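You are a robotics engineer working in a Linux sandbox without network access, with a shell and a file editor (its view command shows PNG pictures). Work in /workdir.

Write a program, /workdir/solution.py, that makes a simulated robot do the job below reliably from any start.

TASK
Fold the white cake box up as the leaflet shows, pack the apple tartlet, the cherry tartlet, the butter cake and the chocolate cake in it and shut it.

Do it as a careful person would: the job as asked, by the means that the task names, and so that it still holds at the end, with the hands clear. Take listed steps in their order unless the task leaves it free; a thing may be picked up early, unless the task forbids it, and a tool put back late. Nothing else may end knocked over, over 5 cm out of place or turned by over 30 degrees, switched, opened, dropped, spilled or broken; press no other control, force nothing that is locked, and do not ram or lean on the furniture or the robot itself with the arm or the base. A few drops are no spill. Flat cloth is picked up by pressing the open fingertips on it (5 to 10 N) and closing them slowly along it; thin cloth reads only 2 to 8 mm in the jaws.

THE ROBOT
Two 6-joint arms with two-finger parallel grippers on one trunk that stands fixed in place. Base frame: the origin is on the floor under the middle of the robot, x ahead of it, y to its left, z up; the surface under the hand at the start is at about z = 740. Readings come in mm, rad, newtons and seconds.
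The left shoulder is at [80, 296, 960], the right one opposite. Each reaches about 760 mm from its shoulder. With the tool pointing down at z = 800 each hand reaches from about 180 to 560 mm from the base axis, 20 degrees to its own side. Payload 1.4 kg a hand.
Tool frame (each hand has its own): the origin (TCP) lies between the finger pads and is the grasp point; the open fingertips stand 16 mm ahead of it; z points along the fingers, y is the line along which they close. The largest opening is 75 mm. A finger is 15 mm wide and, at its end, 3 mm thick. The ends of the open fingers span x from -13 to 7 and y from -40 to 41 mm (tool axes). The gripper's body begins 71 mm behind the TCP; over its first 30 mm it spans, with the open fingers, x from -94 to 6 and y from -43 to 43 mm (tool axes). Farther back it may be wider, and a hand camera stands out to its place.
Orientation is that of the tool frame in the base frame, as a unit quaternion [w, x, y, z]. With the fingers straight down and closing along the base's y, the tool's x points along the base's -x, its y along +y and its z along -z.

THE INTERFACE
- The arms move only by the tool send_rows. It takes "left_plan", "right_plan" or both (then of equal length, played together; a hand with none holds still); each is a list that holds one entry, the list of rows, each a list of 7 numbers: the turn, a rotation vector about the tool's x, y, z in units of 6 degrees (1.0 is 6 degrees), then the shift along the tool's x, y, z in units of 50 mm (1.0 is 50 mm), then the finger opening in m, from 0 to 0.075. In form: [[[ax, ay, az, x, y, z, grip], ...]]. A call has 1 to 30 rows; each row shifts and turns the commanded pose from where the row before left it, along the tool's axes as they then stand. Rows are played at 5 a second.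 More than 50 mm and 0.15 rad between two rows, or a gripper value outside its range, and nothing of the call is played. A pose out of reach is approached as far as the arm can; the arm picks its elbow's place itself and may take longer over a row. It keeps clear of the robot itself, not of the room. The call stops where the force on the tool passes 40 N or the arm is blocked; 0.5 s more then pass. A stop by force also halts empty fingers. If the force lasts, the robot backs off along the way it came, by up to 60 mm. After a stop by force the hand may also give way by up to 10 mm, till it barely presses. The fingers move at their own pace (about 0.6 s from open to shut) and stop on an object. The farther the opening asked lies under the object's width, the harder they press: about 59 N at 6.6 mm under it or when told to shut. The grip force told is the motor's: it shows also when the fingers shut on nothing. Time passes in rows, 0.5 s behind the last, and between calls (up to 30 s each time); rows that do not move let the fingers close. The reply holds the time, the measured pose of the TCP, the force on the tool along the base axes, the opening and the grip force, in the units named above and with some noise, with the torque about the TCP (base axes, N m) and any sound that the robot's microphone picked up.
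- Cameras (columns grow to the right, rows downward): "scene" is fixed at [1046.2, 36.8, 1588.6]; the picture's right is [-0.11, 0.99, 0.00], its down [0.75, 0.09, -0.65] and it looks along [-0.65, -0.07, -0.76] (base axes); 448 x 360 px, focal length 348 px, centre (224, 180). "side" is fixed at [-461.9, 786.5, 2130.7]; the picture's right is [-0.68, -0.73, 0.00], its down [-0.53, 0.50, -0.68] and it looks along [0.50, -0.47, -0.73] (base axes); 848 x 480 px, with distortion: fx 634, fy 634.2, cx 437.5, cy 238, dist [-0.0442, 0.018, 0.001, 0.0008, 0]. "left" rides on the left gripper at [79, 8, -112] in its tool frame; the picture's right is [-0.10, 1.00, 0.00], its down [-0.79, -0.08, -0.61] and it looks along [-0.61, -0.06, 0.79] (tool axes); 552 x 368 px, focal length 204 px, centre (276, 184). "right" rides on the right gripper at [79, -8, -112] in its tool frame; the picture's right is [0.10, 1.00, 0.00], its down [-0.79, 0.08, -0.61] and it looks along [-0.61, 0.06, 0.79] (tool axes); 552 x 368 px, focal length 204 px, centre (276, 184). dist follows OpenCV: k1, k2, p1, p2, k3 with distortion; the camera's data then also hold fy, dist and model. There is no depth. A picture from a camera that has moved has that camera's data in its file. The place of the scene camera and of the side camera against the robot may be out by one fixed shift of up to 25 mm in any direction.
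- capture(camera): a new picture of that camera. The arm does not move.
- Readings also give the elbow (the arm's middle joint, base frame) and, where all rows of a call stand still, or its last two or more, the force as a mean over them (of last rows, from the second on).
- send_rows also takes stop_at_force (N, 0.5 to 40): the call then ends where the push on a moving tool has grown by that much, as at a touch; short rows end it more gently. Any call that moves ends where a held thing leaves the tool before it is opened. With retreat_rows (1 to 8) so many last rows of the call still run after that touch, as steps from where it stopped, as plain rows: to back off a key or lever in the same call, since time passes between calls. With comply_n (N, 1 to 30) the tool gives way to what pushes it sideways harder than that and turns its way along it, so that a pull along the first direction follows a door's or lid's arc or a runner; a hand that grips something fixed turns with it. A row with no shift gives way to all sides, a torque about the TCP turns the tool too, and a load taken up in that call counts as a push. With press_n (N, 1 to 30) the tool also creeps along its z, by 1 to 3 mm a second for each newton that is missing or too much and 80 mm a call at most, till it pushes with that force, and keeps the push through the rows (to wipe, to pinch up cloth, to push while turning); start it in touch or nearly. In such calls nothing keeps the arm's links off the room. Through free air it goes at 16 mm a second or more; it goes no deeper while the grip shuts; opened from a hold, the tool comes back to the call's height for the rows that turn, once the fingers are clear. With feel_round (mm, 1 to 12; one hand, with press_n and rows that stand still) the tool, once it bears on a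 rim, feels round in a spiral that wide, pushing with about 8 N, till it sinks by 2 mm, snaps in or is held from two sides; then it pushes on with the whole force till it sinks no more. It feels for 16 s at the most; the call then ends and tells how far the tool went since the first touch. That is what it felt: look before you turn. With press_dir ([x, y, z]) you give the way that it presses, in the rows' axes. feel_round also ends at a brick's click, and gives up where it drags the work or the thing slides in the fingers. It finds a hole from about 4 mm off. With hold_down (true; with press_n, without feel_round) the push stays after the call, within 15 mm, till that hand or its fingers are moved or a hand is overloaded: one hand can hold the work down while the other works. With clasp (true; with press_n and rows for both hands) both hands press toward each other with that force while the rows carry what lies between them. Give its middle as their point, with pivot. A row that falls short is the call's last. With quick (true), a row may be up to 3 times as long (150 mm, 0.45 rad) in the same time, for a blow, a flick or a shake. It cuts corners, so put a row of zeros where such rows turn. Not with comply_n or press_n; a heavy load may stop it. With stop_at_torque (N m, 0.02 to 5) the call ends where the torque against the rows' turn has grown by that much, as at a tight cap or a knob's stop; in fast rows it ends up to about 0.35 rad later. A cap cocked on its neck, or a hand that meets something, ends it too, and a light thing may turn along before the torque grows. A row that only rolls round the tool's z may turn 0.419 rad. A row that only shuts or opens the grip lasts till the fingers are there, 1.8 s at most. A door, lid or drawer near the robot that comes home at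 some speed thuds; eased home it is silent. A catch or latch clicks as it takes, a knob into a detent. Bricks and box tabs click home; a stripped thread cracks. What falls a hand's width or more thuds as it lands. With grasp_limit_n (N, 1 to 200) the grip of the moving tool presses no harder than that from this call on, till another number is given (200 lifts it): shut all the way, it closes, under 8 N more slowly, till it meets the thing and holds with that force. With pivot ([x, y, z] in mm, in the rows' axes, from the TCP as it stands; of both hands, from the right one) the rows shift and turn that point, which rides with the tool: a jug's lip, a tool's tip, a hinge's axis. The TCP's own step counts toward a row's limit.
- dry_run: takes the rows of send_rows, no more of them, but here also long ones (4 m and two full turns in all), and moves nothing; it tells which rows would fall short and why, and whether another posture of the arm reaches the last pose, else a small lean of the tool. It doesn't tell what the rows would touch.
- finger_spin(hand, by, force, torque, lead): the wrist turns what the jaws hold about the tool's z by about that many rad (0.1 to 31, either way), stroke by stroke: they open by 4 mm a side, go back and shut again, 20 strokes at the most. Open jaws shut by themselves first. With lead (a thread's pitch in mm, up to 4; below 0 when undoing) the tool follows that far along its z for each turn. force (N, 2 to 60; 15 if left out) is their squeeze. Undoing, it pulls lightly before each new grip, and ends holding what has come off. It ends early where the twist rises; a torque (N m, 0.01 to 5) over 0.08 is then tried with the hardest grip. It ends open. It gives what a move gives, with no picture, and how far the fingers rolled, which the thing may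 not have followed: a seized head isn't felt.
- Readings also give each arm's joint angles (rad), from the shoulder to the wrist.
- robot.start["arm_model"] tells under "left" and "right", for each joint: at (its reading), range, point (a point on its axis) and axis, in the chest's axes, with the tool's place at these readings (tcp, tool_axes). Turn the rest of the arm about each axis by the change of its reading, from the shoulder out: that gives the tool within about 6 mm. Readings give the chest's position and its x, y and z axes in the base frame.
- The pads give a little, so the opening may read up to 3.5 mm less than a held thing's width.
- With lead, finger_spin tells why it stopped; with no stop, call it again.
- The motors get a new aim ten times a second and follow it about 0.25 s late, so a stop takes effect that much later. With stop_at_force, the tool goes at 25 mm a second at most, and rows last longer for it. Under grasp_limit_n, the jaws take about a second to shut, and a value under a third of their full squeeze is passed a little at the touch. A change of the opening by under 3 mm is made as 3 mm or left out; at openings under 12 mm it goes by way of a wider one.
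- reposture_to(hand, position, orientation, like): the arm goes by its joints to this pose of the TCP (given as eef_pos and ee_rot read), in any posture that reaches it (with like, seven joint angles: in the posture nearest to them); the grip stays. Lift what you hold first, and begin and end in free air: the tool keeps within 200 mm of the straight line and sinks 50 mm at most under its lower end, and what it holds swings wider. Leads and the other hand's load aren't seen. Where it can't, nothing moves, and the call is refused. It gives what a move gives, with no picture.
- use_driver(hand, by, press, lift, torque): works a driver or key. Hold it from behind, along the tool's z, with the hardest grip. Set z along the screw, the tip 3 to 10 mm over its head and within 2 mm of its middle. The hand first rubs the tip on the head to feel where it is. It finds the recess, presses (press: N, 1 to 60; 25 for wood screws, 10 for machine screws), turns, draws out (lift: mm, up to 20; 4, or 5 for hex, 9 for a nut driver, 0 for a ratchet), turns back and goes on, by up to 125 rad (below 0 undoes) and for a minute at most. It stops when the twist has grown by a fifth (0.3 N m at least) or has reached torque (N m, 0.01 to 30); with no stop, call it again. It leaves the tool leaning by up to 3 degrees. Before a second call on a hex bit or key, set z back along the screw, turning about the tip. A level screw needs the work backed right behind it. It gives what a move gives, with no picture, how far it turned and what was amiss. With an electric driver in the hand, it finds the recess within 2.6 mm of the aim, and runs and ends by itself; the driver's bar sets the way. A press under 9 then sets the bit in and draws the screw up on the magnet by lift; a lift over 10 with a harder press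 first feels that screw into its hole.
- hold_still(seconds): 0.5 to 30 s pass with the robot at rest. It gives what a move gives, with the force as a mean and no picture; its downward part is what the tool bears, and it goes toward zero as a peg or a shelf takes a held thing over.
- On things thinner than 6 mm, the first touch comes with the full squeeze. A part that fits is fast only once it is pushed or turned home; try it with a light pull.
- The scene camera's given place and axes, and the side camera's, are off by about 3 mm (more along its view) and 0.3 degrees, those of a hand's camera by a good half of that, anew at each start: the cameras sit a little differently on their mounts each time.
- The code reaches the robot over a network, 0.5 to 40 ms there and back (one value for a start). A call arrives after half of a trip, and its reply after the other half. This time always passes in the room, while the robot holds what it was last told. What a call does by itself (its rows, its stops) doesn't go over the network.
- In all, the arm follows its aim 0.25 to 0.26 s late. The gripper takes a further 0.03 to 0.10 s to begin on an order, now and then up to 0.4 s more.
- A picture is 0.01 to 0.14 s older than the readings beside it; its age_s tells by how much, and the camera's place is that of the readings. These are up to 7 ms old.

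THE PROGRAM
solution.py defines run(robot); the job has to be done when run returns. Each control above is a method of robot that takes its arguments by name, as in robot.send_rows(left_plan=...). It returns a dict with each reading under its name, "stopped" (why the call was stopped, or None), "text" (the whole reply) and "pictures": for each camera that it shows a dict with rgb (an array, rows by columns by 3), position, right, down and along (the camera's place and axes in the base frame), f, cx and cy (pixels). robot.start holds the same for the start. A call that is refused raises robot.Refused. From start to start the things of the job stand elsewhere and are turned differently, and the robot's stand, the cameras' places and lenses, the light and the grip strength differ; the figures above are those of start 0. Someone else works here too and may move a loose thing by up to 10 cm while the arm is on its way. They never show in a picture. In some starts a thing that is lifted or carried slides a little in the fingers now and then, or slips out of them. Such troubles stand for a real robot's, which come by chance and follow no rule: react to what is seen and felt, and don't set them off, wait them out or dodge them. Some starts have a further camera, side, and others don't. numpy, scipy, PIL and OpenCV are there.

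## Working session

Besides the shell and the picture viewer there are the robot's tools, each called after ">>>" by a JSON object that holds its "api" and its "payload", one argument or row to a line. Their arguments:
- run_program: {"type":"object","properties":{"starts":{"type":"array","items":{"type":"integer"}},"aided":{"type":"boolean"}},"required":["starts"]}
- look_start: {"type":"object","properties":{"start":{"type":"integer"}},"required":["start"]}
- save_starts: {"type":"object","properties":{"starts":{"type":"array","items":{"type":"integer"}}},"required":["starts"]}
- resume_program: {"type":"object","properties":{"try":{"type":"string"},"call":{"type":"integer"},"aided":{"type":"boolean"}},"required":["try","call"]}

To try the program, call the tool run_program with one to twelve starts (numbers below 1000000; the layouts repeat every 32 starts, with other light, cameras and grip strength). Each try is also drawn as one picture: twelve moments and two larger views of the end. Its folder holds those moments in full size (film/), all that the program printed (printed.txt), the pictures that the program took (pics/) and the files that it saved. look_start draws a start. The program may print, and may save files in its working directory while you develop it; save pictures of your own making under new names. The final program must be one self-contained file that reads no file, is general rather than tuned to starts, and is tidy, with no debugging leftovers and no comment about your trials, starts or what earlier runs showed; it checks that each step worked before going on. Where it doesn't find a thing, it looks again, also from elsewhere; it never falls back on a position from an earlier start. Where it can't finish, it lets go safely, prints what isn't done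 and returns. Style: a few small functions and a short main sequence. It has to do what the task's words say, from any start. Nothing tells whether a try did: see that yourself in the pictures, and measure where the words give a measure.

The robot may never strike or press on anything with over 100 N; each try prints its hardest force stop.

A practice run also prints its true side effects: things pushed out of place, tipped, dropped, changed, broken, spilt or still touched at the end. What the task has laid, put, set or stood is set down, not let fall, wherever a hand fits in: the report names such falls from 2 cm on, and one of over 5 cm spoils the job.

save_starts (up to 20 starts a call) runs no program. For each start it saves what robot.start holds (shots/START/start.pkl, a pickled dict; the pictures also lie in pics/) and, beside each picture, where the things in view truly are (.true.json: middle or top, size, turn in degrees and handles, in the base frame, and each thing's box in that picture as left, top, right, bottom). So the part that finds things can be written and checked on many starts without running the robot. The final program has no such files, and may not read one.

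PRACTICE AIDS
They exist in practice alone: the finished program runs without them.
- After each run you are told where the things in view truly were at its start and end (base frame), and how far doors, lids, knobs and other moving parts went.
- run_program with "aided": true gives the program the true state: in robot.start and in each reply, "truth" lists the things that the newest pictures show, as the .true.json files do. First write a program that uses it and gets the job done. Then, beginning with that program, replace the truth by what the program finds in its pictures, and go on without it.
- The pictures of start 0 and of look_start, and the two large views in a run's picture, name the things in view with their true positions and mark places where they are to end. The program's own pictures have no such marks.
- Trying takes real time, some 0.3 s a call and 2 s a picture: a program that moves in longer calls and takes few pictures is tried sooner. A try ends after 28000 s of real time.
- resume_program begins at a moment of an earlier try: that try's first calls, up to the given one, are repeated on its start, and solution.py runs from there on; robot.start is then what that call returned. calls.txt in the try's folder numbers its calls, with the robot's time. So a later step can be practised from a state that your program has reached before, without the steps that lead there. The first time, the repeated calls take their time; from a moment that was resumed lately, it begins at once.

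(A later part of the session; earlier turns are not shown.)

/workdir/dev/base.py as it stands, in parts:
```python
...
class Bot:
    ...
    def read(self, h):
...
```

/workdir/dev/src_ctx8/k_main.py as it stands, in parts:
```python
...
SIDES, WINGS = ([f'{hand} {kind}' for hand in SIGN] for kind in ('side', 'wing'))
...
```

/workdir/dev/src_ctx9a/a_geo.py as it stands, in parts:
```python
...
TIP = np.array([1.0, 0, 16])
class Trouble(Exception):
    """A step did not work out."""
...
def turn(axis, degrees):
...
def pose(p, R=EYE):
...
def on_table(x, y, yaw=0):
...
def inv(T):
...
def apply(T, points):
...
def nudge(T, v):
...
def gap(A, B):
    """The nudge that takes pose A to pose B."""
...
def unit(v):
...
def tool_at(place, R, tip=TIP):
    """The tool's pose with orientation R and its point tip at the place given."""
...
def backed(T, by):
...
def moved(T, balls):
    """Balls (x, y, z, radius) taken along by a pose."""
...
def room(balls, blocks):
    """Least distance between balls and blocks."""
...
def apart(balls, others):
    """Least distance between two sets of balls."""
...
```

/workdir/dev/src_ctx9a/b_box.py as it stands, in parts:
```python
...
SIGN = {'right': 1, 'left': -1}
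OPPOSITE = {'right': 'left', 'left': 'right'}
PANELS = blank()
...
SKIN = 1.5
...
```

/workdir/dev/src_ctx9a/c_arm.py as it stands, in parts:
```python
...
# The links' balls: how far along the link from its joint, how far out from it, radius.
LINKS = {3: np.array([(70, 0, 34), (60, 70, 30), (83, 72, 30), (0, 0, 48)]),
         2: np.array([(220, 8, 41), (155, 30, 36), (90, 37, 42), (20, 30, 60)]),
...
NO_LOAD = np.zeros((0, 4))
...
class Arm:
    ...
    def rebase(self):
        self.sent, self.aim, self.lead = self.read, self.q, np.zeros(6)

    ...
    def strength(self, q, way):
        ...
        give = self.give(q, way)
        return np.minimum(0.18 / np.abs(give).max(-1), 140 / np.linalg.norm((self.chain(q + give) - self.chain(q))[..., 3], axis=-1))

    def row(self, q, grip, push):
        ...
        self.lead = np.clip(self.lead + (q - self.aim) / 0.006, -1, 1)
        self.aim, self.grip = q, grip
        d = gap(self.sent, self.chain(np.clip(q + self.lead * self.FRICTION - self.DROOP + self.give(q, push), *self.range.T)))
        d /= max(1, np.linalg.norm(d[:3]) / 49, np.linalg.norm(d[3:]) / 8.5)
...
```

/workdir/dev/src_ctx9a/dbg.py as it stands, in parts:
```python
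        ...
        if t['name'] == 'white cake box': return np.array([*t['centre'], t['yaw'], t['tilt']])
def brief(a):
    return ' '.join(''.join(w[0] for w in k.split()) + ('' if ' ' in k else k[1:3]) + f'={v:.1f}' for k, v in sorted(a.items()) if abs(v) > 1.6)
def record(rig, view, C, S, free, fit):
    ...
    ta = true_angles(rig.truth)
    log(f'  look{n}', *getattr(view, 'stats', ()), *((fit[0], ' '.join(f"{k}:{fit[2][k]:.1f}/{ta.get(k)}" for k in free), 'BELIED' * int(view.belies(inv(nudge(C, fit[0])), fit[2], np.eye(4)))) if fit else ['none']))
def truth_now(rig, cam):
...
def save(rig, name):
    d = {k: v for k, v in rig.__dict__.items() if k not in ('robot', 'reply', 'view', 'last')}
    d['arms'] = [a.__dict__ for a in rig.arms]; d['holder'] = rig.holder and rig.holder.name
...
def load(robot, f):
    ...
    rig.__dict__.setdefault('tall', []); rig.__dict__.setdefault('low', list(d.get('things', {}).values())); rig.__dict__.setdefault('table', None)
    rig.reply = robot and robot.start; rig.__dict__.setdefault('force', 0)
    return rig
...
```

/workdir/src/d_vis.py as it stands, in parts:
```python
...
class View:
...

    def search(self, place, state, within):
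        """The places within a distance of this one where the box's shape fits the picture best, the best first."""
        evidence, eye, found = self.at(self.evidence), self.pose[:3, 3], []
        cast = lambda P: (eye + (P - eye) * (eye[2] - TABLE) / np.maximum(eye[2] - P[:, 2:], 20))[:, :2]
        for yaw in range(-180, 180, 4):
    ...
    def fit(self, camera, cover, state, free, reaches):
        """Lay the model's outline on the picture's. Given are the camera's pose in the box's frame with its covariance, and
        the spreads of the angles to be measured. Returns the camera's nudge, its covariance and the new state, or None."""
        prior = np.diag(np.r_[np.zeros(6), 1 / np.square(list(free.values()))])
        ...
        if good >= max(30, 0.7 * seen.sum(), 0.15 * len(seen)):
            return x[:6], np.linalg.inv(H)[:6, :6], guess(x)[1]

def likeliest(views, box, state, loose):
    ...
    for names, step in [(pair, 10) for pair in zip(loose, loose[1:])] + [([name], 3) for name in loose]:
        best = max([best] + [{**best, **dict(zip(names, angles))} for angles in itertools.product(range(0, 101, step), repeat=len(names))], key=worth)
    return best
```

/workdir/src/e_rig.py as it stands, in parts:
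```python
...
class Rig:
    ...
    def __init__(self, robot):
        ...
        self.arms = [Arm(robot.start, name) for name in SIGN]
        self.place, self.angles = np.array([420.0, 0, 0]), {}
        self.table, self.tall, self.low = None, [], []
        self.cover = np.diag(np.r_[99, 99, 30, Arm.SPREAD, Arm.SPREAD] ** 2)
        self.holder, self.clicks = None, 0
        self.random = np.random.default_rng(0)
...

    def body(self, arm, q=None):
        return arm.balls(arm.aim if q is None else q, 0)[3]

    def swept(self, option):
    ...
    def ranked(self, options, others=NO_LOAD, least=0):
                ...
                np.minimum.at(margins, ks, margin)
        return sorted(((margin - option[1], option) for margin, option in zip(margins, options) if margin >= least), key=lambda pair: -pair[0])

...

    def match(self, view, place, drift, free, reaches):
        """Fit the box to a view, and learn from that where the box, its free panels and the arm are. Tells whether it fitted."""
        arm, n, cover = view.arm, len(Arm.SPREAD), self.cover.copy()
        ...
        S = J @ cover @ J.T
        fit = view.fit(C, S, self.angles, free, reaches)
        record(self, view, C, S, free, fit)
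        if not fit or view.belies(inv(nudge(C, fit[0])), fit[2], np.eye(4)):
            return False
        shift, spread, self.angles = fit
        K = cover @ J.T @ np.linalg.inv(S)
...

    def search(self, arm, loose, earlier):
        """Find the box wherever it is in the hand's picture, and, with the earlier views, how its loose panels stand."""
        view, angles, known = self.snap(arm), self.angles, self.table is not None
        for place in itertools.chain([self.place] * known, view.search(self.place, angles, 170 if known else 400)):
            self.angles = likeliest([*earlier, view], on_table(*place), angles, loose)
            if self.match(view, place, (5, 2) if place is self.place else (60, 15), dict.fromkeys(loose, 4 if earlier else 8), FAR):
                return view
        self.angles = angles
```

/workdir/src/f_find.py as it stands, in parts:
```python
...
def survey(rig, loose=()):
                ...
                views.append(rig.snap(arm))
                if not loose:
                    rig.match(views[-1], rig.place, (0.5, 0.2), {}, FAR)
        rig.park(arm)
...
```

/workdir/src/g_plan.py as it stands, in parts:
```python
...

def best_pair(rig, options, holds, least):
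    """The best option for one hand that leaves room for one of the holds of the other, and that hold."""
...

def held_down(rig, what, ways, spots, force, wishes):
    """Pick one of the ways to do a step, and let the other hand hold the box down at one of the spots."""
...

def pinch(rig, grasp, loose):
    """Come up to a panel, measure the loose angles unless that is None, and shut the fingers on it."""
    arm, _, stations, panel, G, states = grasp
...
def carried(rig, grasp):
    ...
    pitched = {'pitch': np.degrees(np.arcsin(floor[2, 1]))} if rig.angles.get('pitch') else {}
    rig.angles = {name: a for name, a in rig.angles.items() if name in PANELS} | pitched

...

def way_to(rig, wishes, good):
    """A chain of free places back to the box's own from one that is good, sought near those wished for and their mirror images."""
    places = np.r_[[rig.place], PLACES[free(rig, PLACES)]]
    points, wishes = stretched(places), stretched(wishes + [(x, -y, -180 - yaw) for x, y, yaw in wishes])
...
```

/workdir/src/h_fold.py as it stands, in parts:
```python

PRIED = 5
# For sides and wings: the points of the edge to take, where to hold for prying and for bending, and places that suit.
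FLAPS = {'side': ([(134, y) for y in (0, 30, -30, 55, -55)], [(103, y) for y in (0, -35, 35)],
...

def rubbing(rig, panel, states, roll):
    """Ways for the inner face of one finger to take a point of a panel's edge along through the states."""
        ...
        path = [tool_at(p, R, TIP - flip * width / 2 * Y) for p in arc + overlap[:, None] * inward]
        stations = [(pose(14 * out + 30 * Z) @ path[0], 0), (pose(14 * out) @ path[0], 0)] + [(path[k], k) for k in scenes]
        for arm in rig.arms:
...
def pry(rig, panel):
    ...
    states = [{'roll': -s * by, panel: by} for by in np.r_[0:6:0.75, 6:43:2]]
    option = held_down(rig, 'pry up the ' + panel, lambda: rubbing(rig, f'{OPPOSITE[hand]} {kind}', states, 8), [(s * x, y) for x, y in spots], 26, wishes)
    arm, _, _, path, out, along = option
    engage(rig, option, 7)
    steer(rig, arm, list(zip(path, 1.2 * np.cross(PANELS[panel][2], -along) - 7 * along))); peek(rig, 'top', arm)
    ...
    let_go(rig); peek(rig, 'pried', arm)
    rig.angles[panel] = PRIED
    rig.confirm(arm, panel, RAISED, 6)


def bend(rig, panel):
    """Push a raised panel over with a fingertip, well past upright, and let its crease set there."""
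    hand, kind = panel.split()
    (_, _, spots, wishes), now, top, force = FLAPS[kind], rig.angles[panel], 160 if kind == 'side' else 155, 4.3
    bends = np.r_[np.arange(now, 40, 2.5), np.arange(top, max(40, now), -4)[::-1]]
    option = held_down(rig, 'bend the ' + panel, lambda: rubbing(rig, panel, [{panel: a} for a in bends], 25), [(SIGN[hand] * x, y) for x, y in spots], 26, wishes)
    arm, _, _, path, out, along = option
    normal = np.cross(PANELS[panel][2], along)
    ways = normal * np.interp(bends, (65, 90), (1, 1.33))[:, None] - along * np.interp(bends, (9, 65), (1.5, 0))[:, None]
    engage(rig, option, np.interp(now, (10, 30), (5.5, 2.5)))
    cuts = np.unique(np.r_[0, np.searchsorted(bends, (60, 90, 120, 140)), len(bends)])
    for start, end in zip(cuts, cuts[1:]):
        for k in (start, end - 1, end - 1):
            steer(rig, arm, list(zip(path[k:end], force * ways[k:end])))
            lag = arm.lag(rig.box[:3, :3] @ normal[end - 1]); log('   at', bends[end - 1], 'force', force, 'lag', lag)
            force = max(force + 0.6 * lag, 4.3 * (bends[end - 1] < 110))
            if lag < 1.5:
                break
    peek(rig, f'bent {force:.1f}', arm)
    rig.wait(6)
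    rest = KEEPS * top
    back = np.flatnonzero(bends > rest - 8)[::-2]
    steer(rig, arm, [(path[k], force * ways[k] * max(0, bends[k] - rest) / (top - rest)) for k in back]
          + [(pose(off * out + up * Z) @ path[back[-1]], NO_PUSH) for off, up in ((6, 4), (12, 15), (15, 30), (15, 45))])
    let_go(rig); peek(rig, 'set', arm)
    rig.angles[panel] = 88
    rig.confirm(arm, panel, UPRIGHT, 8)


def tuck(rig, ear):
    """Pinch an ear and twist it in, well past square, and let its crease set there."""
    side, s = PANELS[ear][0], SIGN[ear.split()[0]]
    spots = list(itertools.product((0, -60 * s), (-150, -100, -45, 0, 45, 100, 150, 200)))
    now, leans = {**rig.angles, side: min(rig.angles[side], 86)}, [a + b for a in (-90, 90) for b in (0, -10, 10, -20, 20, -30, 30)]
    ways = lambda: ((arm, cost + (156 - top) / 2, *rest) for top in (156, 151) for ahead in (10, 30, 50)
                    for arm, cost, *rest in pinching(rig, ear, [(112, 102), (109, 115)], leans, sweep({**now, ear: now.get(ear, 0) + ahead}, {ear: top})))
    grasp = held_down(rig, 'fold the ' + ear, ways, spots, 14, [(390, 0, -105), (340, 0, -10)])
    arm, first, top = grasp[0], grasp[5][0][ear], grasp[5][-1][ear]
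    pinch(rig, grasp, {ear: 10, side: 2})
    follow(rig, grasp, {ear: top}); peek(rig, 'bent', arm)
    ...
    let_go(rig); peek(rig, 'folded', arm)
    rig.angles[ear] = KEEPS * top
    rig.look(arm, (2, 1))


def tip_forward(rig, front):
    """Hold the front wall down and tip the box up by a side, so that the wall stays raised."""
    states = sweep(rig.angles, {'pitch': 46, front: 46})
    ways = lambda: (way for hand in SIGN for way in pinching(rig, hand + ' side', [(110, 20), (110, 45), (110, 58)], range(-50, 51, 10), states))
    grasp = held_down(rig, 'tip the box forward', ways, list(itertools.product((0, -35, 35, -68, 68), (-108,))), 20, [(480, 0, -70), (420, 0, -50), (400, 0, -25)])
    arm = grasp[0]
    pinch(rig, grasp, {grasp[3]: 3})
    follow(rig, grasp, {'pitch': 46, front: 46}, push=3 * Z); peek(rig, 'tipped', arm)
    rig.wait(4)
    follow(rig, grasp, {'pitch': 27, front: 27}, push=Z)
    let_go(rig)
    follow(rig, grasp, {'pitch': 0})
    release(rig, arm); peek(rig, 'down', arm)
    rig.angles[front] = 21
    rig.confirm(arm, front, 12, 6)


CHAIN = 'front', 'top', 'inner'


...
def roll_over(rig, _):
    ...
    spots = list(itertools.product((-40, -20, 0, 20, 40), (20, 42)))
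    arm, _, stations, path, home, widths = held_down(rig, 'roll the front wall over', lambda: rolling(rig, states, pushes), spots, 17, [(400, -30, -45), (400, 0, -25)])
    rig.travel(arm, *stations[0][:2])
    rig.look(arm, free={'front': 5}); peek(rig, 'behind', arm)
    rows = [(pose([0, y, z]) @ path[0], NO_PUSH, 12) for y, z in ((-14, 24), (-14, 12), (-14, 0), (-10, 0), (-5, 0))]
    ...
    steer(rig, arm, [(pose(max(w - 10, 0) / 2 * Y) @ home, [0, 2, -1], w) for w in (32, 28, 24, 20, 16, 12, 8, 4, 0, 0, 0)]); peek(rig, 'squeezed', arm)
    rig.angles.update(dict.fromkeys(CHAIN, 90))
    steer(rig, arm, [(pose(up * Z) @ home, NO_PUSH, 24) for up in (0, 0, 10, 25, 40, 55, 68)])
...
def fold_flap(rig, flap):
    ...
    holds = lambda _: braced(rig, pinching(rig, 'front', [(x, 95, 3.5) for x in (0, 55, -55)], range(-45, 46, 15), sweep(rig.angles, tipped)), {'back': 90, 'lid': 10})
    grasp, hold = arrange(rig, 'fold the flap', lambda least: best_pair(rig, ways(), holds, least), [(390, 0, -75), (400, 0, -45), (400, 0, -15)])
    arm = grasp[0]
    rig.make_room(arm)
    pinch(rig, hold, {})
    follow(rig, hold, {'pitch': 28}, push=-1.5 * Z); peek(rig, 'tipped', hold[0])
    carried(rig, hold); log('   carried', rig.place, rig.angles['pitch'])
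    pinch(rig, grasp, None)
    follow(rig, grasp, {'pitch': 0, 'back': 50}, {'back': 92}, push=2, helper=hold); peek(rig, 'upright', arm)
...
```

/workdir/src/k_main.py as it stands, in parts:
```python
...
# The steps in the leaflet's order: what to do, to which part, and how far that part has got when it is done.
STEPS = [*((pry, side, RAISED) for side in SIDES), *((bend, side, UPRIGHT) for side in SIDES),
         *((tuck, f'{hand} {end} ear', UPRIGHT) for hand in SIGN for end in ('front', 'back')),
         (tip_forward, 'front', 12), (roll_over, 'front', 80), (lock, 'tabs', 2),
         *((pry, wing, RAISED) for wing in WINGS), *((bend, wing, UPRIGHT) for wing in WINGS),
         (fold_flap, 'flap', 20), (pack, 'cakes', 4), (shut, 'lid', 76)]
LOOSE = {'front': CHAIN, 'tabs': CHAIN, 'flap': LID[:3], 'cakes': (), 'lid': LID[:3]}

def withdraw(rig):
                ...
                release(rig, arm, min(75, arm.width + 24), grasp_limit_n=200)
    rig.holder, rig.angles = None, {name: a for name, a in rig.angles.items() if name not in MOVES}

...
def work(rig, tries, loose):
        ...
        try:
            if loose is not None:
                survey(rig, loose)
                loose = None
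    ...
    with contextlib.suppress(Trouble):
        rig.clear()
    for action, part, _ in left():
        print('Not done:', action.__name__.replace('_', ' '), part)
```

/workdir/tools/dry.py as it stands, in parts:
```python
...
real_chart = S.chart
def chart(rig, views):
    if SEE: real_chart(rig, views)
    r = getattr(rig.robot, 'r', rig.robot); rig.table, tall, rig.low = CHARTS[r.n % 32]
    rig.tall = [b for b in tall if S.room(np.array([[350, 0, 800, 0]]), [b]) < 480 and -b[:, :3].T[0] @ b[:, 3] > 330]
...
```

View /workdir/view/a.png

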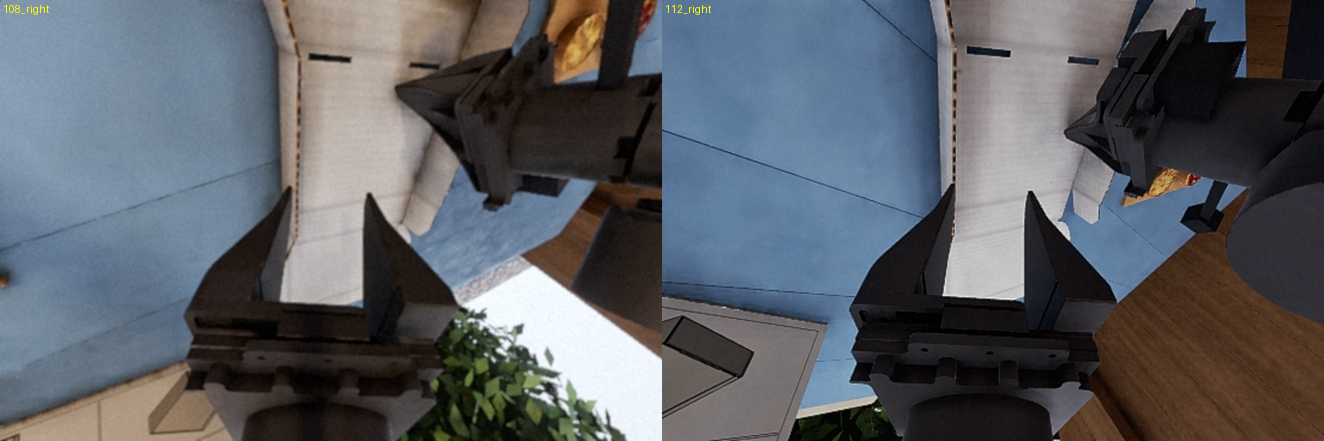

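```bash
cd /workdir && python3 tools/m.py a 3 0.8 runs/048_start12/pics/{256,258,266}_left.png
```

```text
(no output)
```

View /workdir/view/a.png

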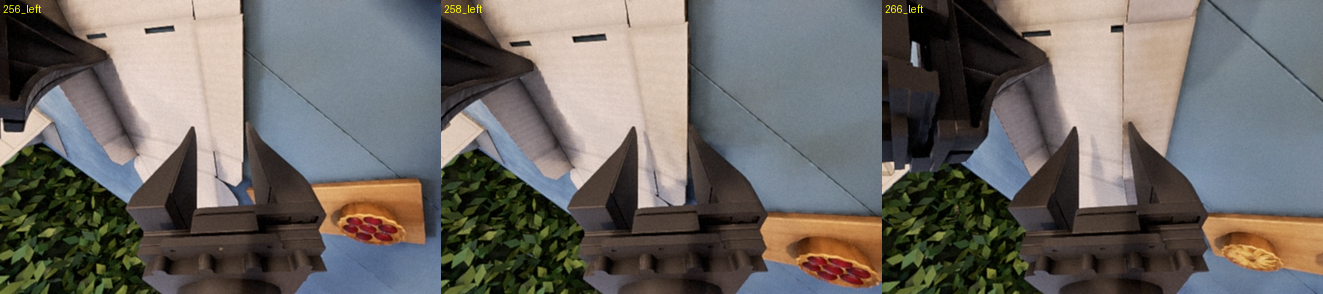

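```bash
cd /workdir && grep -l -i "drag\|slid" runs/04[34]*/log.txt dev/*.py | head; grep -h -i -E "press|slid|drag|turn" runs/044_start26/log.txt runs/043_start21/log.txt | tools/F 200 | head -20; sed -n '/^def run/,$p' runs/044_start26/solution.py | tail -42; python3 tools/summ.py 2>/dev/null | grep -E "^ ?(0|3|8|21|22|23|25|30)\b" | cut -c1-200
```

```text
runs/044_start2/log.txt
runs/044_start26/log.txt
runs/044_start7/log.txt
dev/f_ops_old3.py
dev/h1.py
 39 dragged off [-7.5 3.9 -4.3] [0.6 1.9 0.1] F [-5 2.2 9.6] w 70.0 0.0 | [334 70 741 162 0.] 
 41 turned off [-2.5 1.7 -4.5] [0.8 1 0.7] F [-0.3 1.4 11.5] w 70.0 0.0 | [334 70 741 162 0.] 
def run(robot):
    rig = Rig(Count(robot))
    survey(rig); save(rig, 'cal')
    import json, glob
    tr = begin(robot); th = {t['name']: t for f in glob.glob(f'/workdir/shots/{tr.layout}/pics/*.true.json') for t in json.load(open(f))['things']}
    for arm, names in zip(rig.arms, (('butter cake', 'chocolate cake'), ('apple tartlet', 'cherry tartlet'))):
        rig.park(rig.other(arm))
        for n in names:
            if face(rig, arm, np.array(th[n]['centre']), 200):
                v = rig.snap(arm); pickle.dump(dict(pic=v.pic, pose=v.pose, truth=rig.truth), open(f'cake{rig.robot.calls:03d}.pkl', 'wb'))
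    arm = rig.arms[int(rig.place[1] > 0)]
    rig.park(rig.other(arm))
    home = unit((arm.point[0] - rig.box[:3, 3]) * [1, 1, 0])
    R = turn(Z, np.degrees(np.arctan2(-home[1], -home[0]))) @ DOWN
    T = tool_at(rig.box[:3, 3] + 3 * Z, R)
    rig.travel(arm, pose(45 * Z) @ T, 70); rig.look(arm)
    rig.move(arm, [pose(u * Z) @ T for u in (35, 25, 16, 9, 4, 1, 0, 0, 0, 0)], push=np.outer([0] * 6 + [3, 6, 10, 14], -Z)); peek(rig, 'on', arm)
    T2 = pose(home * 50) @ T
    rig.go(arm, T2, push=-14 * Z + 4 * home, step=5); peek(rig, 'dragged', arm)
    rig.go(arm, T2 @ pose([0, 0, 0], turn(Z, 15)), push=-14 * Z); peek(rig, 'turned', arm)
    rig.go(arm, pose(45 * Z) @ T2)
0 4 box [377.0, 157.0, 741.0] [173.0, 148.0] -110.0 in [146.0, 111.0] cb ([380.0, -149.0], -168.0) tb ([403.0, 375.0], 62.0) [[441, 354], [365, 395], [371, -107], [389, -191]] 960.0 [1.0, 0.0, 0.0]
3 4 box [408.0, -87.0, 741.0] [173.0, 148.0] -67.0 in [146.0, 111.0] cb None tb ([352.0, 255.0], 154.0) [[370, 294], [333, 216], [507, -286], [554, -359]] 959.9 [1.0, 0.0, 0.0]
8 4 box [335.0, -4.0, 741.0] [173.0, 148.0] -86.0 in [146.0, 111.0] cb None tb ([301.0, 349.0], 116.0) [[340, 368], [262, 331], [554, -258], [469, -272]] 959.9 [1.0, 0.0, 0.0]
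21 4 box [520.0, 147.0, 741.0] [173.0, 148.0] 79.0 in [146.0, 111.0] cb ([453.0, -298.0], -20.0) tb None [[630, 418], [547, 439], [438, -338], [468, -258]] 960.0 [1.0, 0.0, 0.0]
22 4 box [386.0, 13.0, 741.0] [173.0, 148.0] 69.0 in [146.0, 111.0] cb ([326.0, -302.0], -149.0) tb None [[351, 392], [339, 307], [303, -265], [348, -339]] 960.0 [1.0, 0.0, 0.0]
23 4 box [490.0, 160.0, 741.0] [173.0, 148.0] -43.0 in [146.0, 111.0] cb ([476.0, -275.0], 122.0) tb ([459.0, 438.0], -39.0) [[432, 404], [486, 471], [512, -252], [439, -298]] 960.1 [1.0, 0.0, 0.0]
25 4 box [401.0, 128.0, 741.0] [173.0, 148.0] -123.0 in [146.0, 111.0] cb ([457.0, -189.0], 72.0) tb None [[551, 314], [535, 399], [498, -202], [416, -175]] 960.2 [1.0, 0.0, 0.0]
30 4 box [414.0, 112.0, 741.0] [173.0, 148.0] -81.0 in [146.0, 111.0] cb ([448.0, -140.0], -28.0) tb ([412.0, 398.0], 135.0) [[442, 429], [382, 368], [428, -178], [468, -102]] 959.9 [1.0, 0.0, 0.0]
```

```bash
cd /workdir && cp -r src dev/src_ctx10a && cat > /tmp/e1.py <<'E'
import sys; sys.path.insert(0,'tools')
from ed import *
# ---- arm
sub('c_arm', """        return np.minimum(0.18 / np.abs(give).max(-1), 140 / np.linalg.norm((self.chain(q + give) - self.chain(q))[..., 3], axis=-1))""",
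"""        change = self.chain(q + give) - self.chain(q)
        return np.min([0.17 / np.abs(give).max(-1), 135 / np.linalg.norm(change[..., 3], axis=-1), 0.4 / np.linalg.norm(change[..., :3], axis=(-1, -2))], 0)""")
sub('c_arm', "        self.sent, self.aim, self.lead = self.read, self.q, np.zeros(6)", "        self.sent, self.aim, self.beyond, self.lead = self.read, self.q, self.q, np.zeros(6)")
sub('c_arm', """        self.aim, self.grip = q, grip
        d = gap(self.sent, self.chain(np.clip(q + self.lead * self.FRICTION - self.DROOP + self.give(q, push), *self.range.T)))""",
"""        self.aim, self.beyond, self.grip = q, q + self.give(q, push), grip
        d = gap(self.sent, self.chain(np.clip(self.beyond + self.lead * self.FRICTION - self.DROOP, *self.range.T)))""")
sub('c_arm', "(70, 0, 34), (60, 70, 30), (83, 72, 30)", "(70, 0, 34), (60, 70, 34), (83, 72, 34)")
# ---- vision
sub('d_vis', "Returns the camera's nudge, its covariance and the new state, or None.", "Returns the camera's nudge, its covariance, the new state and spreads, or None.")
sub('d_vis', "            return x[:6], np.linalg.inv(H)[:6, :6], guess(x)[1]", """            cover = np.linalg.inv(H)
            return x[:6], cover[:6, :6], guess(x)[1], dict(zip(free, np.sqrt(np.diag(cover)[6:]).clip(1.2)))""")
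sub('d_vis', "itertools.product(range(0, 101, step), repeat=len(names))]", "itertools.product(*(range(-40 * ('ear' in name), 111, step) for name in names))]")
sub('d_vis', """    def search(self, place""", """    def telling(self, box, state, loose, camera):
        \"\"\"How well a picture from that pose would show the loose panels move.\"\"\"
        shapes = ([self.silhouette(box, {**state, name: state.get(name, 0) + by}, camera) for by in (-4, 4)] for name in loose)
        return np.mean([np.sqrt(np.sum(a != b)) for a, b in shapes])

    def search(self, place""")
# ---- rig
sub('e_rig', "        self.place, self.angles = np.array([420.0, 0, 0]), {}", "        self.place, self.angles, self.doubt = np.array([420.0, 0, 0]), {}, {}\n        self.eyes = {arm: self.view(arm, robot.start) for arm in self.arms}")
sub('e_rig', "        self.holder, self.clicks = None, 0", "        self.holder, self.clicks, self.tries, self.lost = None, 0, 0, True")
sub('e_rig', """    def body(self, arm, q=None):
        return arm.balls(arm.aim if q is None else q, 0)[3]""", """    def body(self, arm, q=None):
        \"\"\"The balls of an arm, both where it stands and where it is sent, or else at q.\"\"\"
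        return arm.balls(np.array([arm.aim, arm.beyond] if q is None else q), 0)[3].reshape(-1, 4)""")
sub('e_rig', "the best first.\"\"\"\n        options, groups", "the best first.\n        After failed tries the scores are partly drawn by lot, so that another way gets its turn.\"\"\"\n        options, groups")
sub('e_rig', "((margin - option[1], option) for margin", "((margin - option[1] - 4 * self.tries * self.random.random(), option) for margin")
func('e_rig', 'snap', '''
    def view(self, arm, reply):
        """A view from a hand's camera, placed where that truly is."""
        view = View(reply['pictures'][arm.name]); self.last = view
        view.arm, view.mount, view.pic = arm, inv(arm.read) @ view.pose, reply['pictures'][arm.name]
        arm.errors[25:] = 0
        view.pose = nudge(arm.true() @ view.mount, arm.errors[19:25])
        return view

    def snap(self, arm):
        reply = self.robot.capture(camera=arm.name)
        self.truth = reply.get('truth')
        return self.view(arm, reply)

    def expect(self, angles, doubt):
        """Take creases to stand at these angles, give or take so many degrees."""
        self.angles = {**self.angles, **angles}
        self.doubt.update(dict.fromkeys(angles, doubt))
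''', '    ')
sub('e_rig', "def match(self, view, place, drift, free, reaches):", "def match(self, view, place, drift, reaches):")
sub('e_rig', "where the box, its free panels and the arm are", "where the box, its panels and the arm are")
sub('e_rig', "view.fit(C, S, self.angles, free, reaches)\n        record(self, view, C, S, free, fit)", "view.fit(C, S, self.angles, self.doubt, reaches)\n        record(self, view, C, S, self.doubt, fit)")
sub('e_rig', "shift, spread, self.angles = fit", "shift, spread, self.angles, self.doubt = fit")
func('e_rig', 'look', '''
    def look(self, arm, drift=(0.5, 0.2)):
        """Check the box from where the hand is. It may have moved by about so many mm and degrees."""
        view = self.snap(arm)
        if not self.match(view, self.place, drift, NEAR) and view.belies(self.box, self.angles):
            raise Trouble('the box is not as expected')
''', '    ')
func('e_rig', 'confirm', '', '    ')
func('e_rig', 'search', '''
    def search(self, arm, loose, earlier):
        """Find the box wherever it is in the hand's picture, and, with the earlier views, how its loose panels stand."""
        view, angles, known = self.snap(arm), self.angles, self.table is not None
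        self.doubt.update({name: min(8, 3 * self.doubt[name]) if earlier else 8 for name in loose})
        for place in itertools.chain([self.place] * known, view.search(self.place, angles, 170 if known else 400)):
            self.angles = likeliest([*earlier, view], on_table(*place), angles, loose)
            if self.match(view, place, (5, 2) if place is self.place else (60, 15), FAR):
                return view
        self.angles = angles
''', '    ')
# ---- find
sub('f_find', "def chart(rig, views):", '''def inspect(rig, *loose):
    """Measure panels from where they stand out best against the table, till the first of them is known well."""
    middle, options, views = apply(rig.box, [0, np.mean([np.mean(PANELS[name][3], 0)[1] for name in loose]) / 2, 0]), [], []
    for arm, x, y in itertools.product(rig.arms, (-90, 0, 90), (-90, 0, 90)):
        eye = rig.eyes[arm]
        for _, (_, _, ((T, *_),)) in rig.ranked(viewing(rig, arm, middle + (x, y, 0), 220, 0), least=5)[:1]:
            options.append((eye.telling(rig.box, rig.angles, loose, T @ eye.mount), arm, T))
    for _ in range(3):
        _, arm, T = max(options, key=lambda option: option[0])
        log('  inspect', arm.name, max(o[0] for o in options))
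        rig.make_room(rig.other(arm))
        rig.travel(arm, T, 75)
        views += filter(None, [rig.search(arm, loose, views)])
        if views and rig.doubt[loose[0]] < 2.5:
            return
        options = [option for option in options if np.linalg.norm((option[2] - T)[:, 3]) > 110] or options
    raise Trouble(f'the {loose[0]} is not to be seen')


def chart(rig, views):''')
sub('f_find', """    rig.clear()
    views = []""", """    rig.clear()
    views, loose = [], () if rig.table is None else loose""")
sub('f_find', """                if not loose:
                    rig.match(views[-1], rig.place, (0.5, 0.2), {}, FAR)""", """                rig.match(views[-1], rig.place, (0.5, 0.2), FAR if rig.table is None else NEAR)""")
sub('f_find', "    chart(rig, views)\n", "    chart(rig, views)\n    rig.lost = False\n")
# ---- plan
func('g_plan', 'best_pair', '''
def best_pair(rig, options, holds, least, misfit=lambda option, hold: 0):
    """The best option for one hand that leaves room for one of the holds of the other, and that hold."""
    best, top, known, swept = None, -np.inf, {}, {}
    for score, option in rig.ranked(options, least=least)[:16]:
        arm, own = option[0], rig.swept(option)
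        if arm not in known:
            known[arm] = rig.ranked((hold for hold in holds(option) if hold[0] is not arm), least=least)
        for other, hold in known[arm]:
            bound, cost = min(score, other - option[1]) - misfit(option, hold), option[1] + hold[1] + misfit(option, hold)
            if bound > top + 1:
                if id(hold) not in swept:
                    swept[id(hold)] = rig.swept(hold)
                balls, sent = swept[id(hold)]
                margin = apart(balls, own[0]) - 15
                if margin >= least and min(bound, margin - cost) > top and min(apart(sent, own[1]), room(sent, STAND)) > 18:
                    best, top = (option, hold), min(bound, margin - cost)
    return best
''')
func('g_plan', 'held_down', '''
def held_down(rig, what, ways, spots, force, wishes, states=(), crease=NO_PUSH):
    """Pick one of the ways to do a step, and let the other hand hold the box down at one of the spots.
    A push square to a crease would turn the box unless the hold is in line with it."""
    holds = functools.partial(pressing, rig, spots, force)
    misfit = lambda *pair: abs(np.subtract(*(apply(way[2][-1][0], TIP) for way in pair)) @ rig.box[:3, :3] @ crease) / 6
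    option, (holder, _, _, G, force) = arrange(rig, what, lambda least: best_pair(rig, ways(), holds, least, misfit), wishes, states)
    rig.make_room(option[0])
    rig.travel(holder, pose(45 * Z) @ rig.box @ G, 0)
    rig.look(holder)
    rig.holder = holder
    steer(rig, holder, [(pose(up * Z) @ G, NO_PUSH) for up in (35, 25, 16, 9, 4, 1, 0)] + [(G, -part * force * Z) for part in (0.1, 0.25, 0.45, 0.65, 0.85, 1)])
    return option
''')
sub('g_plan', '''def pinch(rig, grasp, loose):
    """Come up to a panel, measure the loose angles unless that is None, and shut the fingers on it."""''', '''def pinch(rig, grasp, look=True):
    """Come up to a panel, look where it is, and shut the fingers on it."""''')
sub('g_plan', """    if loose is not None:
        rig.look(arm, free=loose)""", """    if look:
        rig.look(arm)""")
sub('g_plan', "if name in PANELS} | pitched", "if name not in MOVES} | pitched")
func('g_plan', 'free', '''
def contour(state):
    """Points along the rims of all panels, as balls in the box's frame."""
    points = np.vstack([apply(T, RIMS[name][0][::3]) for name, T in panel_poses(np.eye(4), state).items()])
    return np.c_[points, np.zeros(len(points))]


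def free(rig, places):
    """At which places the blank lies well on the table and clear of the things round it. Near its own place it may be as close to them as now."""
    balls, things, places = contour(rig.angles), [*STAND, *rig.tall, *rig.low], np.r_[[rig.place], places]
    gaps = np.array([min(room(moved(on_table(*place), balls), things), cv2.pointPolygonTest(rig.table, place[:2], True) - 45) for place in places])
    return (gaps > np.minimum(12, gaps[0] - 2 + 0.1 * cdist(stretched(places), stretched(places[:1]))[:, 0]))[1:]
''')
sub('g_plan', """    places = np.r_[[rig.place], PLACES[free(rig, PLACES)]]""", """    places = PLACES if handles(rig) else np.unique(PLACES * (1, 1, 0), axis=0) + (0, 0, rig.place[2])
    places = np.r_[[rig.place], places[free(rig, places)]]""")
sub('g_plan', "def way_to(rig, wishes, good):", '''def handles(rig):
    return [side for side in SIDES if rig.angles.get(side, 0) > 60]


def way_to(rig, wishes, good):''')
func('g_plan', 'drag', '''
def dragging(rig, states):
    """Ways to take a side along through the states and to let it go."""
    for side in handles(rig):
        for arm, cost, stations, *rest in pinching(rig, side, [(116, y) for y in (-35, 0, 35)], range(-40, 41, 10), states):
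            yield arm, cost, stations + [(backed(stations[-1][0], 35), *stations[-1][1:])], *rest


def drag(rig, grasp, goal):
    pinch(rig, grasp)
    follow(rig, grasp, shifted(rig, goal))
    carried(rig, grasp)
    release(rig, grasp[0])
    rig.look(grasp[0], (4, 2)); peek(rig, 'moved', grasp[0])


def sliding(rig, states):
    """Ways for the open fingertips to lie on the middle of the flat blank while it goes through the states."""
    ends, scene = [apply(panel_poses(rig.box, state)['floor'], [0, 40, SKIN]) for state in (states[0], states[-1])], rig.scene(PANELS)
    for arm, lean, yaw in itertools.product(rig.arms, (0, 10, 20, 30, 40), (0, -30, 30)):
        R = arm.leaning(ends[0], lean, yaw, yaw)
        yield arm, lean / 10, [(tool_at(end + (up + 5 * abs(R[2, 0])) * Z, R), 70, scene) for end in ends for up in (45, 0)]


def slide(rig, option, goal):
    arm, _, ((above, *_), (start, *_), (away, *_), (end, *_)) = option
    rig.travel(arm, above, 70)
    rig.look(arm)
    rig.go(arm, start, step=7)
    rig.move(arm, [start] * 4, push=np.outer((3, 6, 10, 14), -Z))
    rig.go(arm, end, push=5 * unit((end - start)[:3, 3]) - 14 * Z, step=5); peek(rig, 'slid', arm)
    rig.go(arm, end)
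    rig.go(arm, away)
    rig.place = goal
    sight(rig, arm, (), [])


def shift(rig, chain):
    """Move the box straight to the first place of the chain that it can be brought to. Returns the places before that."""
    ways, move = (dragging, drag) if handles(rig) else (sliding, slide)
    for n, goal in enumerate(chain):
        states = sweep(rig.angles, shifted(rig, goal))
        if free(rig, np.linspace(rig.place, np.r_[goal[:2], rig.place[2] + states[-1]['spin']], len(states))).all() and (way := first(rig.ranked(ways(rig, states)))):
            log('plan move', rig.place.round(), goal)
            rig.make_room(rig.other(way[0]))
            move(rig, way, goal)
            return chain[:n]
    raise Trouble('no way to move the box')
''')
func('g_plan', 'arrange', '''
def arrange(rig, what, plan, wishes, states=()):
    """The plan for a step, after moving the box if there is none where it is now, or no room for the states that it goes through.
    A plan is asked for with the least margin that it must have."""
    swept = np.vstack([NO_LOAD] + [contour({**rig.angles, **state}) for state in states[::3]])
    roomy = lambda least: room(moved(rig.box, swept[swept[:, 2] > 20]), [*STAND, *rig.tall]) > 10 + 2 * least
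    for now, there in ((0, 2), (-2, 4), (-3, 6)):
        if found := roomy(now) and plan(now):
            log('plan', what, *[(o[0].name, round(o[1], 1)) for o in ([found] if isinstance(found[0], Arm) else found) if len(o) > 3])
            return found
        chain = way_to(rig, wishes, lambda: roomy(there) and plan(there))
        while len(chain):
            chain = shift(rig, chain)
    raise Trouble(f'no way to {what}')
''')
# ---- fold
sub('h_fold', "PRIED = 5\n", "")
sub('h_fold', """[(pose(14 * out + 30 * Z) @ path[0], 0), (pose(14 * out) @ path[0], 0)]""", """[(pose(14 * out + up * Z) @ path[0], 0) for up in (30, first * finger[2] - arc[0, 2] + 5 * abs(R[2, 0]))]""")
func('h_fold', 'engage', '''
def engage(rig, option, force, down):
    """Feel for the table beside the panel's edge, and bring the fingertip against the edge. Returns its path, set to the table's height as felt."""
    arm, _, stations, path, out, _ = option
    rig.travel(arm, *stations[0][:2])
    rig.look(arm)
    foot = stations[1][0][:, 3] - stations[0][0][:, 3]
    foot = pose(13 * out + (30 + foot[2]) * Z) @ path[0]
    steer(rig, arm, [(pose(up * Z) @ foot, -press * Z) for up, press in ((18, 0), (9, 0), (4, 0), (1, 1), (0, 3), (0, 5), (0, 5))])
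    felt = apply(arm.true(), TIP)[2] - apply(arm.true(arm.aim), TIP)[2]; log('   felt', felt)
    path = [pose(felt * Z) @ T for T in path]
    steer(rig, arm, [(pose(off * out) @ path[0], -inward * out - down * Z) for off, inward in (
        (12, 0), (11, 0), (7, 1), (3, 1.5), *((0, inward) for inward in np.linspace(1.5, force, 4)))]); peek(rig, 'edge', arm)
    return path
''')
sub('h_fold', """[(s * x, y) for x, y in spots], 26, wishes)
    arm, _, _, path, out, along = option
    engage(rig, option, 7)""", """[(s * x, y) for x, y in spots], 26, wishes, states, Y)
    arm, *_, out, along = option
    path = engage(rig, option, 7, 3)""")
sub('h_fold', """    rig.angles[panel] = PRIED
    rig.confirm(arm, panel, RAISED, 6)""", """    rig.expect({panel: 5, f'{OPPOSITE[hand]} {kind}': rig.angles.get(f'{OPPOSITE[hand]} {kind}', 0)}, 6)
    inspect(rig, panel, f'{OPPOSITE[hand]} {kind}')""")
func('h_fold', 'bend', '''
def bend(rig, panel):
    """Push a raised panel over with a fingertip, well past upright, and let its crease set there."""
    hand, kind = panel.split()
    (_, _, spots, wishes), now, top, force = FLAPS[kind], rig.angles[panel], 160 if kind == 'side' else 155, 4.3
    bends = np.r_[np.arange(now, 40, 2.5), np.arange(top, max(40, now), -4)[::-1]]
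    option = held_down(rig, 'bend the ' + panel, lambda: rubbing(rig, panel, [{panel: a} for a in bends], 25), [(SIGN[hand] * x, y) for x, y in spots], 26, wishes, crease=Y)
    arm, *_, out, along = option
    normal = np.cross(PANELS[panel][2], along)
    ways = normal * np.interp(bends, (65, 90), (1, 1.33))[:, None] - along * np.interp(bends, (9, 65), (1.5, 0))[:, None]
    taut = np.interp(bends, (now, 1 + abs(now) / KEEPS), (np.interp(now, (15, 40), (1, 0.2)), 1))
    path = engage(rig, option, np.interp(now, (10, 30, 50), (5.5, 2.5, 1)), np.interp(now, (8, 14), (2, 0)))
    cuts = np.unique(np.r_[0, np.searchsorted(bends, (60, 90, 120, 140)), len(bends)])
    for start, end in zip(cuts, cuts[1:]):
        for k in (start, end - 1, end - 1):
            steer(rig, arm, list(zip(path[k:end], force * (taut[:, None] * ways)[k:end])))
            lag = arm.lag(rig.box[:3, :3] @ normal[end - 1]); log('   at', bends[end - 1], 'force', force, 'lag', lag)
            force = max(force + 0.6 * lag, 4.3 if bends[end - 1] < 110 else 3)
            if lag < 1.5:
                break
    # A side's ears come up against the flat walls, and it takes more force to get on.
    if kind == 'side':
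        force = max(force, (12 + 2 * min(rig.tries, 2) - 0.7 * lag) / 1.33) if now > 70 else min(force, (13 - 0.7 * lag) / 1.33)
        steer(rig, arm, [(path[-1], force * ways[-1])] * 2)
    peek(rig, f'bent {force:.1f}', arm)
    rig.wait(6)
    rest = KEEPS * top
    back = np.flatnonzero(bends > rest - 8)[::-2]
    steer(rig, arm, [(path[k], force * ways[k] * max(0, bends[k] - rest) / (top - rest)) for k in back]
          + [(pose(off * out + up * Z) @ path[back[-1]], NO_PUSH) for off, up in ((6, 4), (12, 15), (15, 30), (15, 45))])
    let_go(rig); peek(rig, 'set', arm)
    rig.expect({panel: 86 if kind == 'side' else rest, **dict.fromkeys(CHILDREN.get(panel, ()), -12)}, 8)
    inspect(rig, panel, *CHILDREN.get(panel, ()))
''')
sub('h_fold', "def rubbing(", "CHILDREN = {side: [name for name in PANELS if PANELS[name][0] == side] for side in SIDES}\n\n\ndef rubbing(")
sub('h_fold', "wishes = None", "") if 0 else None
sub('h_fold', "for top in (156, 151) for ahead", "for top in (156, 151, 105)[:2 + (now[ear] < -5)] for ahead")
sub('h_fold', "now.get(ear, 0) + ahead", "now[ear] + ahead")
sub('h_fold', "pinch(rig, grasp, {ear: 10, side: 2})", "pinch(rig, grasp)")
sub('h_fold', """    rig.angles[ear] = KEEPS * top
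""", """    rig.expect({ear: KEEPS * top, side: upright}, 2)
""")
sub('h_fold', "    side, s = PANELS[ear][0], SIGN[ear.split()[0]]\n", "    side, s = PANELS[ear][0], SIGN[ear.split()[0]]\n    upright = min(rig.angles[side], 90)\n")
func('h_fold', 'tip_forward', '''
def tip_forward(rig, front):
    """Hold the front wall down and tip the box up by a side, so that the wall stays raised."""
    rig.expect({front: 0}, 20)
    states = sweep(rig.angles, {'pitch': 46, front: 46})
    ways = lambda: (way for hand in SIGN for way in pinching(rig, hand + ' side', [(110, 20), (110, 45), (110, 58)], range(-50, 51, 10), states))
    grasp = held_down(rig, 'tip the box forward', ways, list(itertools.product((0, -35, 35, -68, 68), (-108,))), 20, [(480, 0, -70), (420, 0, -50), (400, 0, -25)], states)
    arm = grasp[0]
    rig.expect({front: 0}, 2)
    pinch(rig, grasp)
    follow(rig, grasp, {'pitch': 46, front: 46}, push=3 * Z); peek(rig, 'tipped', arm)
    rig.wait(4)
    follow(rig, grasp, {'pitch': 27, front: 27}, push=Z)
    let_go(rig)
    follow(rig, grasp, {'pitch': 0})
    release(rig, arm); peek(rig, 'down', arm)
    rig.expect({front: 18}, 8)
    inspect(rig, front)
''')
sub('h_fold', "[(400, -30, -45), (400, 0, -25)])", "[(400, -30, -45), (400, 0, -25)], crease=X)")
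sub('h_fold', "rig.look(arm, free={'front': 5})", "rig.look(arm)")
sub('h_fold', "    rig.angles.update(dict.fromkeys(CHAIN, 90))", "    rig.expect(dict.fromkeys(CHAIN, 90), 1)")
sub('h_fold', "[(390, 0, -75), (400, 0, -45), (400, 0, -15)])", "[(390, 0, -75), (400, 0, -45), (400, 0, -15)], states)")
sub('h_fold', "pinch(rig, hold, {})", "pinch(rig, hold)")
sub('h_fold', "pinch(rig, grasp, None)", "pinch(rig, grasp, look=False)")
# ---- main
s=open('src/k_main.py').read()
s=s[:s.index('def run(robot)')]+'''def achieve(rig, action, part, enough):
    """Try a step till it has worked, and tell whether it has. After trouble everything is looked at afresh."""
    for rig.tries in range(7):
        try:
            if rig.lost:
                survey(rig, LOOSE.get(part, [part]))
            if rig.angles.get(part, 0) < enough:
                log('STEP', action.__name__, part, rig.reply.get('t', '')); save(rig, f'{rig.robot.calls:03d}')
                action(rig, part)
            if rig.angles.get(part, 0) >= enough:
                return True
            log('TROUBLE', 'only', rig.angles.get(part, 0))
        except Trouble as trouble:
            log('TROUBLE', trouble)
            withdraw(rig)
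    return False


def work(rig, steps):
    left = list(itertools.dropwhile(lambda step: achieve(rig, *step), steps))
    with contextlib.suppress(Trouble):
        rig.clear()
    for action, part, _ in left:
        print('Not done:', action.__name__.replace('_', ' '), part)


def run(robot):
    work(Rig(robot), STEPS)
'''
s=s.replace("    rig.holder, rig.angles = None, {name: a for name, a in rig.angles.items() if name not in MOVES}","    rig.holder, rig.lost, rig.angles = None, True, {name: a for name, a in rig.angles.items() if name not in MOVES}")
s=s.replace("*((bend, side, UPRIGHT) for side in SIDES)","*((bend, side, 81) for side in SIDES)")
s=s.replace("LOOSE = {","LOOSE = {**{side: [side, *ears] for side, ears in CHILDREN.items()}, ")
open('src/k_main.py','w').write(s)
open('dev/main.py','w').write("def run(robot):\n    work(Rig(Count(robot)), STEPS)\n")
sub('dbg', "('robot', 'reply', 'view', 'last')", "('robot', 'reply', 'view', 'last', 'eyes')")
sub('dbg', "    rig.reply = robot and robot.start;", """    for k, v in dict(doubt={}, tries=0, lost=False).items(): rig.__dict__.setdefault(k, v)
    start = pickle.load(open('/workdir/shots/0/start.pkl', 'rb')); rig.eyes = {}
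    for arm in rig.arms:
        arm.__dict__.setdefault('beyond', arm.aim); rig.eyes[arm] = rig.view(Arm(start, arm.name), start)
    rig.reply = robot and robot.start;""")
sub('dbg', """' '.join(f"{k}:{fit[2][k]:.1f}/{ta.get(k)}" for k in free)""", """' '.join(f"{short(k)}:{fit[2][k]:.0f}~{fit[3][k]:.0f}/{ta.get(k, 0):.0f}" for k in free if free[k] > 2.4 or abs(fit[2][k] - ta.get(k, fit[2][k])) > 4)""")
sub('dbg', "def brief(a):\n    return ' '.join(''.join(w[0] for w in k.split()) + ('' if ' ' in k else k[1:3]) + f'", "def short(k): return ''.join(w[0] for w in k.split()) + ('' if ' ' in k else k[1:3])\ndef brief(a):\n    return ' '.join(short(k) + f'")
E
python3 /tmp/e1.py && cat dev/r.py && tools/b2.sh dev/main.py && grep -n "angles\[" src/[h-j]*.py
```

```text
def run(robot):
    rig = load(robot, RESUME)
    tries = collections.Counter()
    if ONLY:
        for action, part in ONLY:
            log('STEP', action, part); globals()[action](rig, part); save(rig, action)
    else:
        work(rig, tries, None)
src/h_fold.py:70:    (_, _, spots, wishes), now, top, force = FLAPS[kind], rig.angles[panel], 160 if kind == 'side' else 155, 4.3
src/h_fold.py:104:    upright = min(rig.angles[side], 90)
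src/h_fold.py:106:    now, leans = {**rig.angles, side: min(rig.angles[side], 86)}, [a + b for a in (-90, 90) for b in (0, -10, 10, -20, 20, -30, 30)]
src/h_fold.py:164:    stops = (rig.angles['front'], 0, 0), (rig.angles['front'] + 18, 7, 6), (90, 7, 6), (90, 90, 10), (90, 90, 25)
src/h_fold.py:206:    rig.angles[tabs] = rig.angles.get(tabs, 0) + max(rig.clicks, 0.7)
src/h_fold.py:227:    carried(rig, hold); log('   carried', rig.place, rig.angles['pitch'])
src/h_fold.py:238:    rig.angles['back'] = 40
src/i_pack.py:93:    rig.angles['cakes'] = len(packed(rig)[0])
src/j_shut.py:72:    sent = rig.angles['lid']
```

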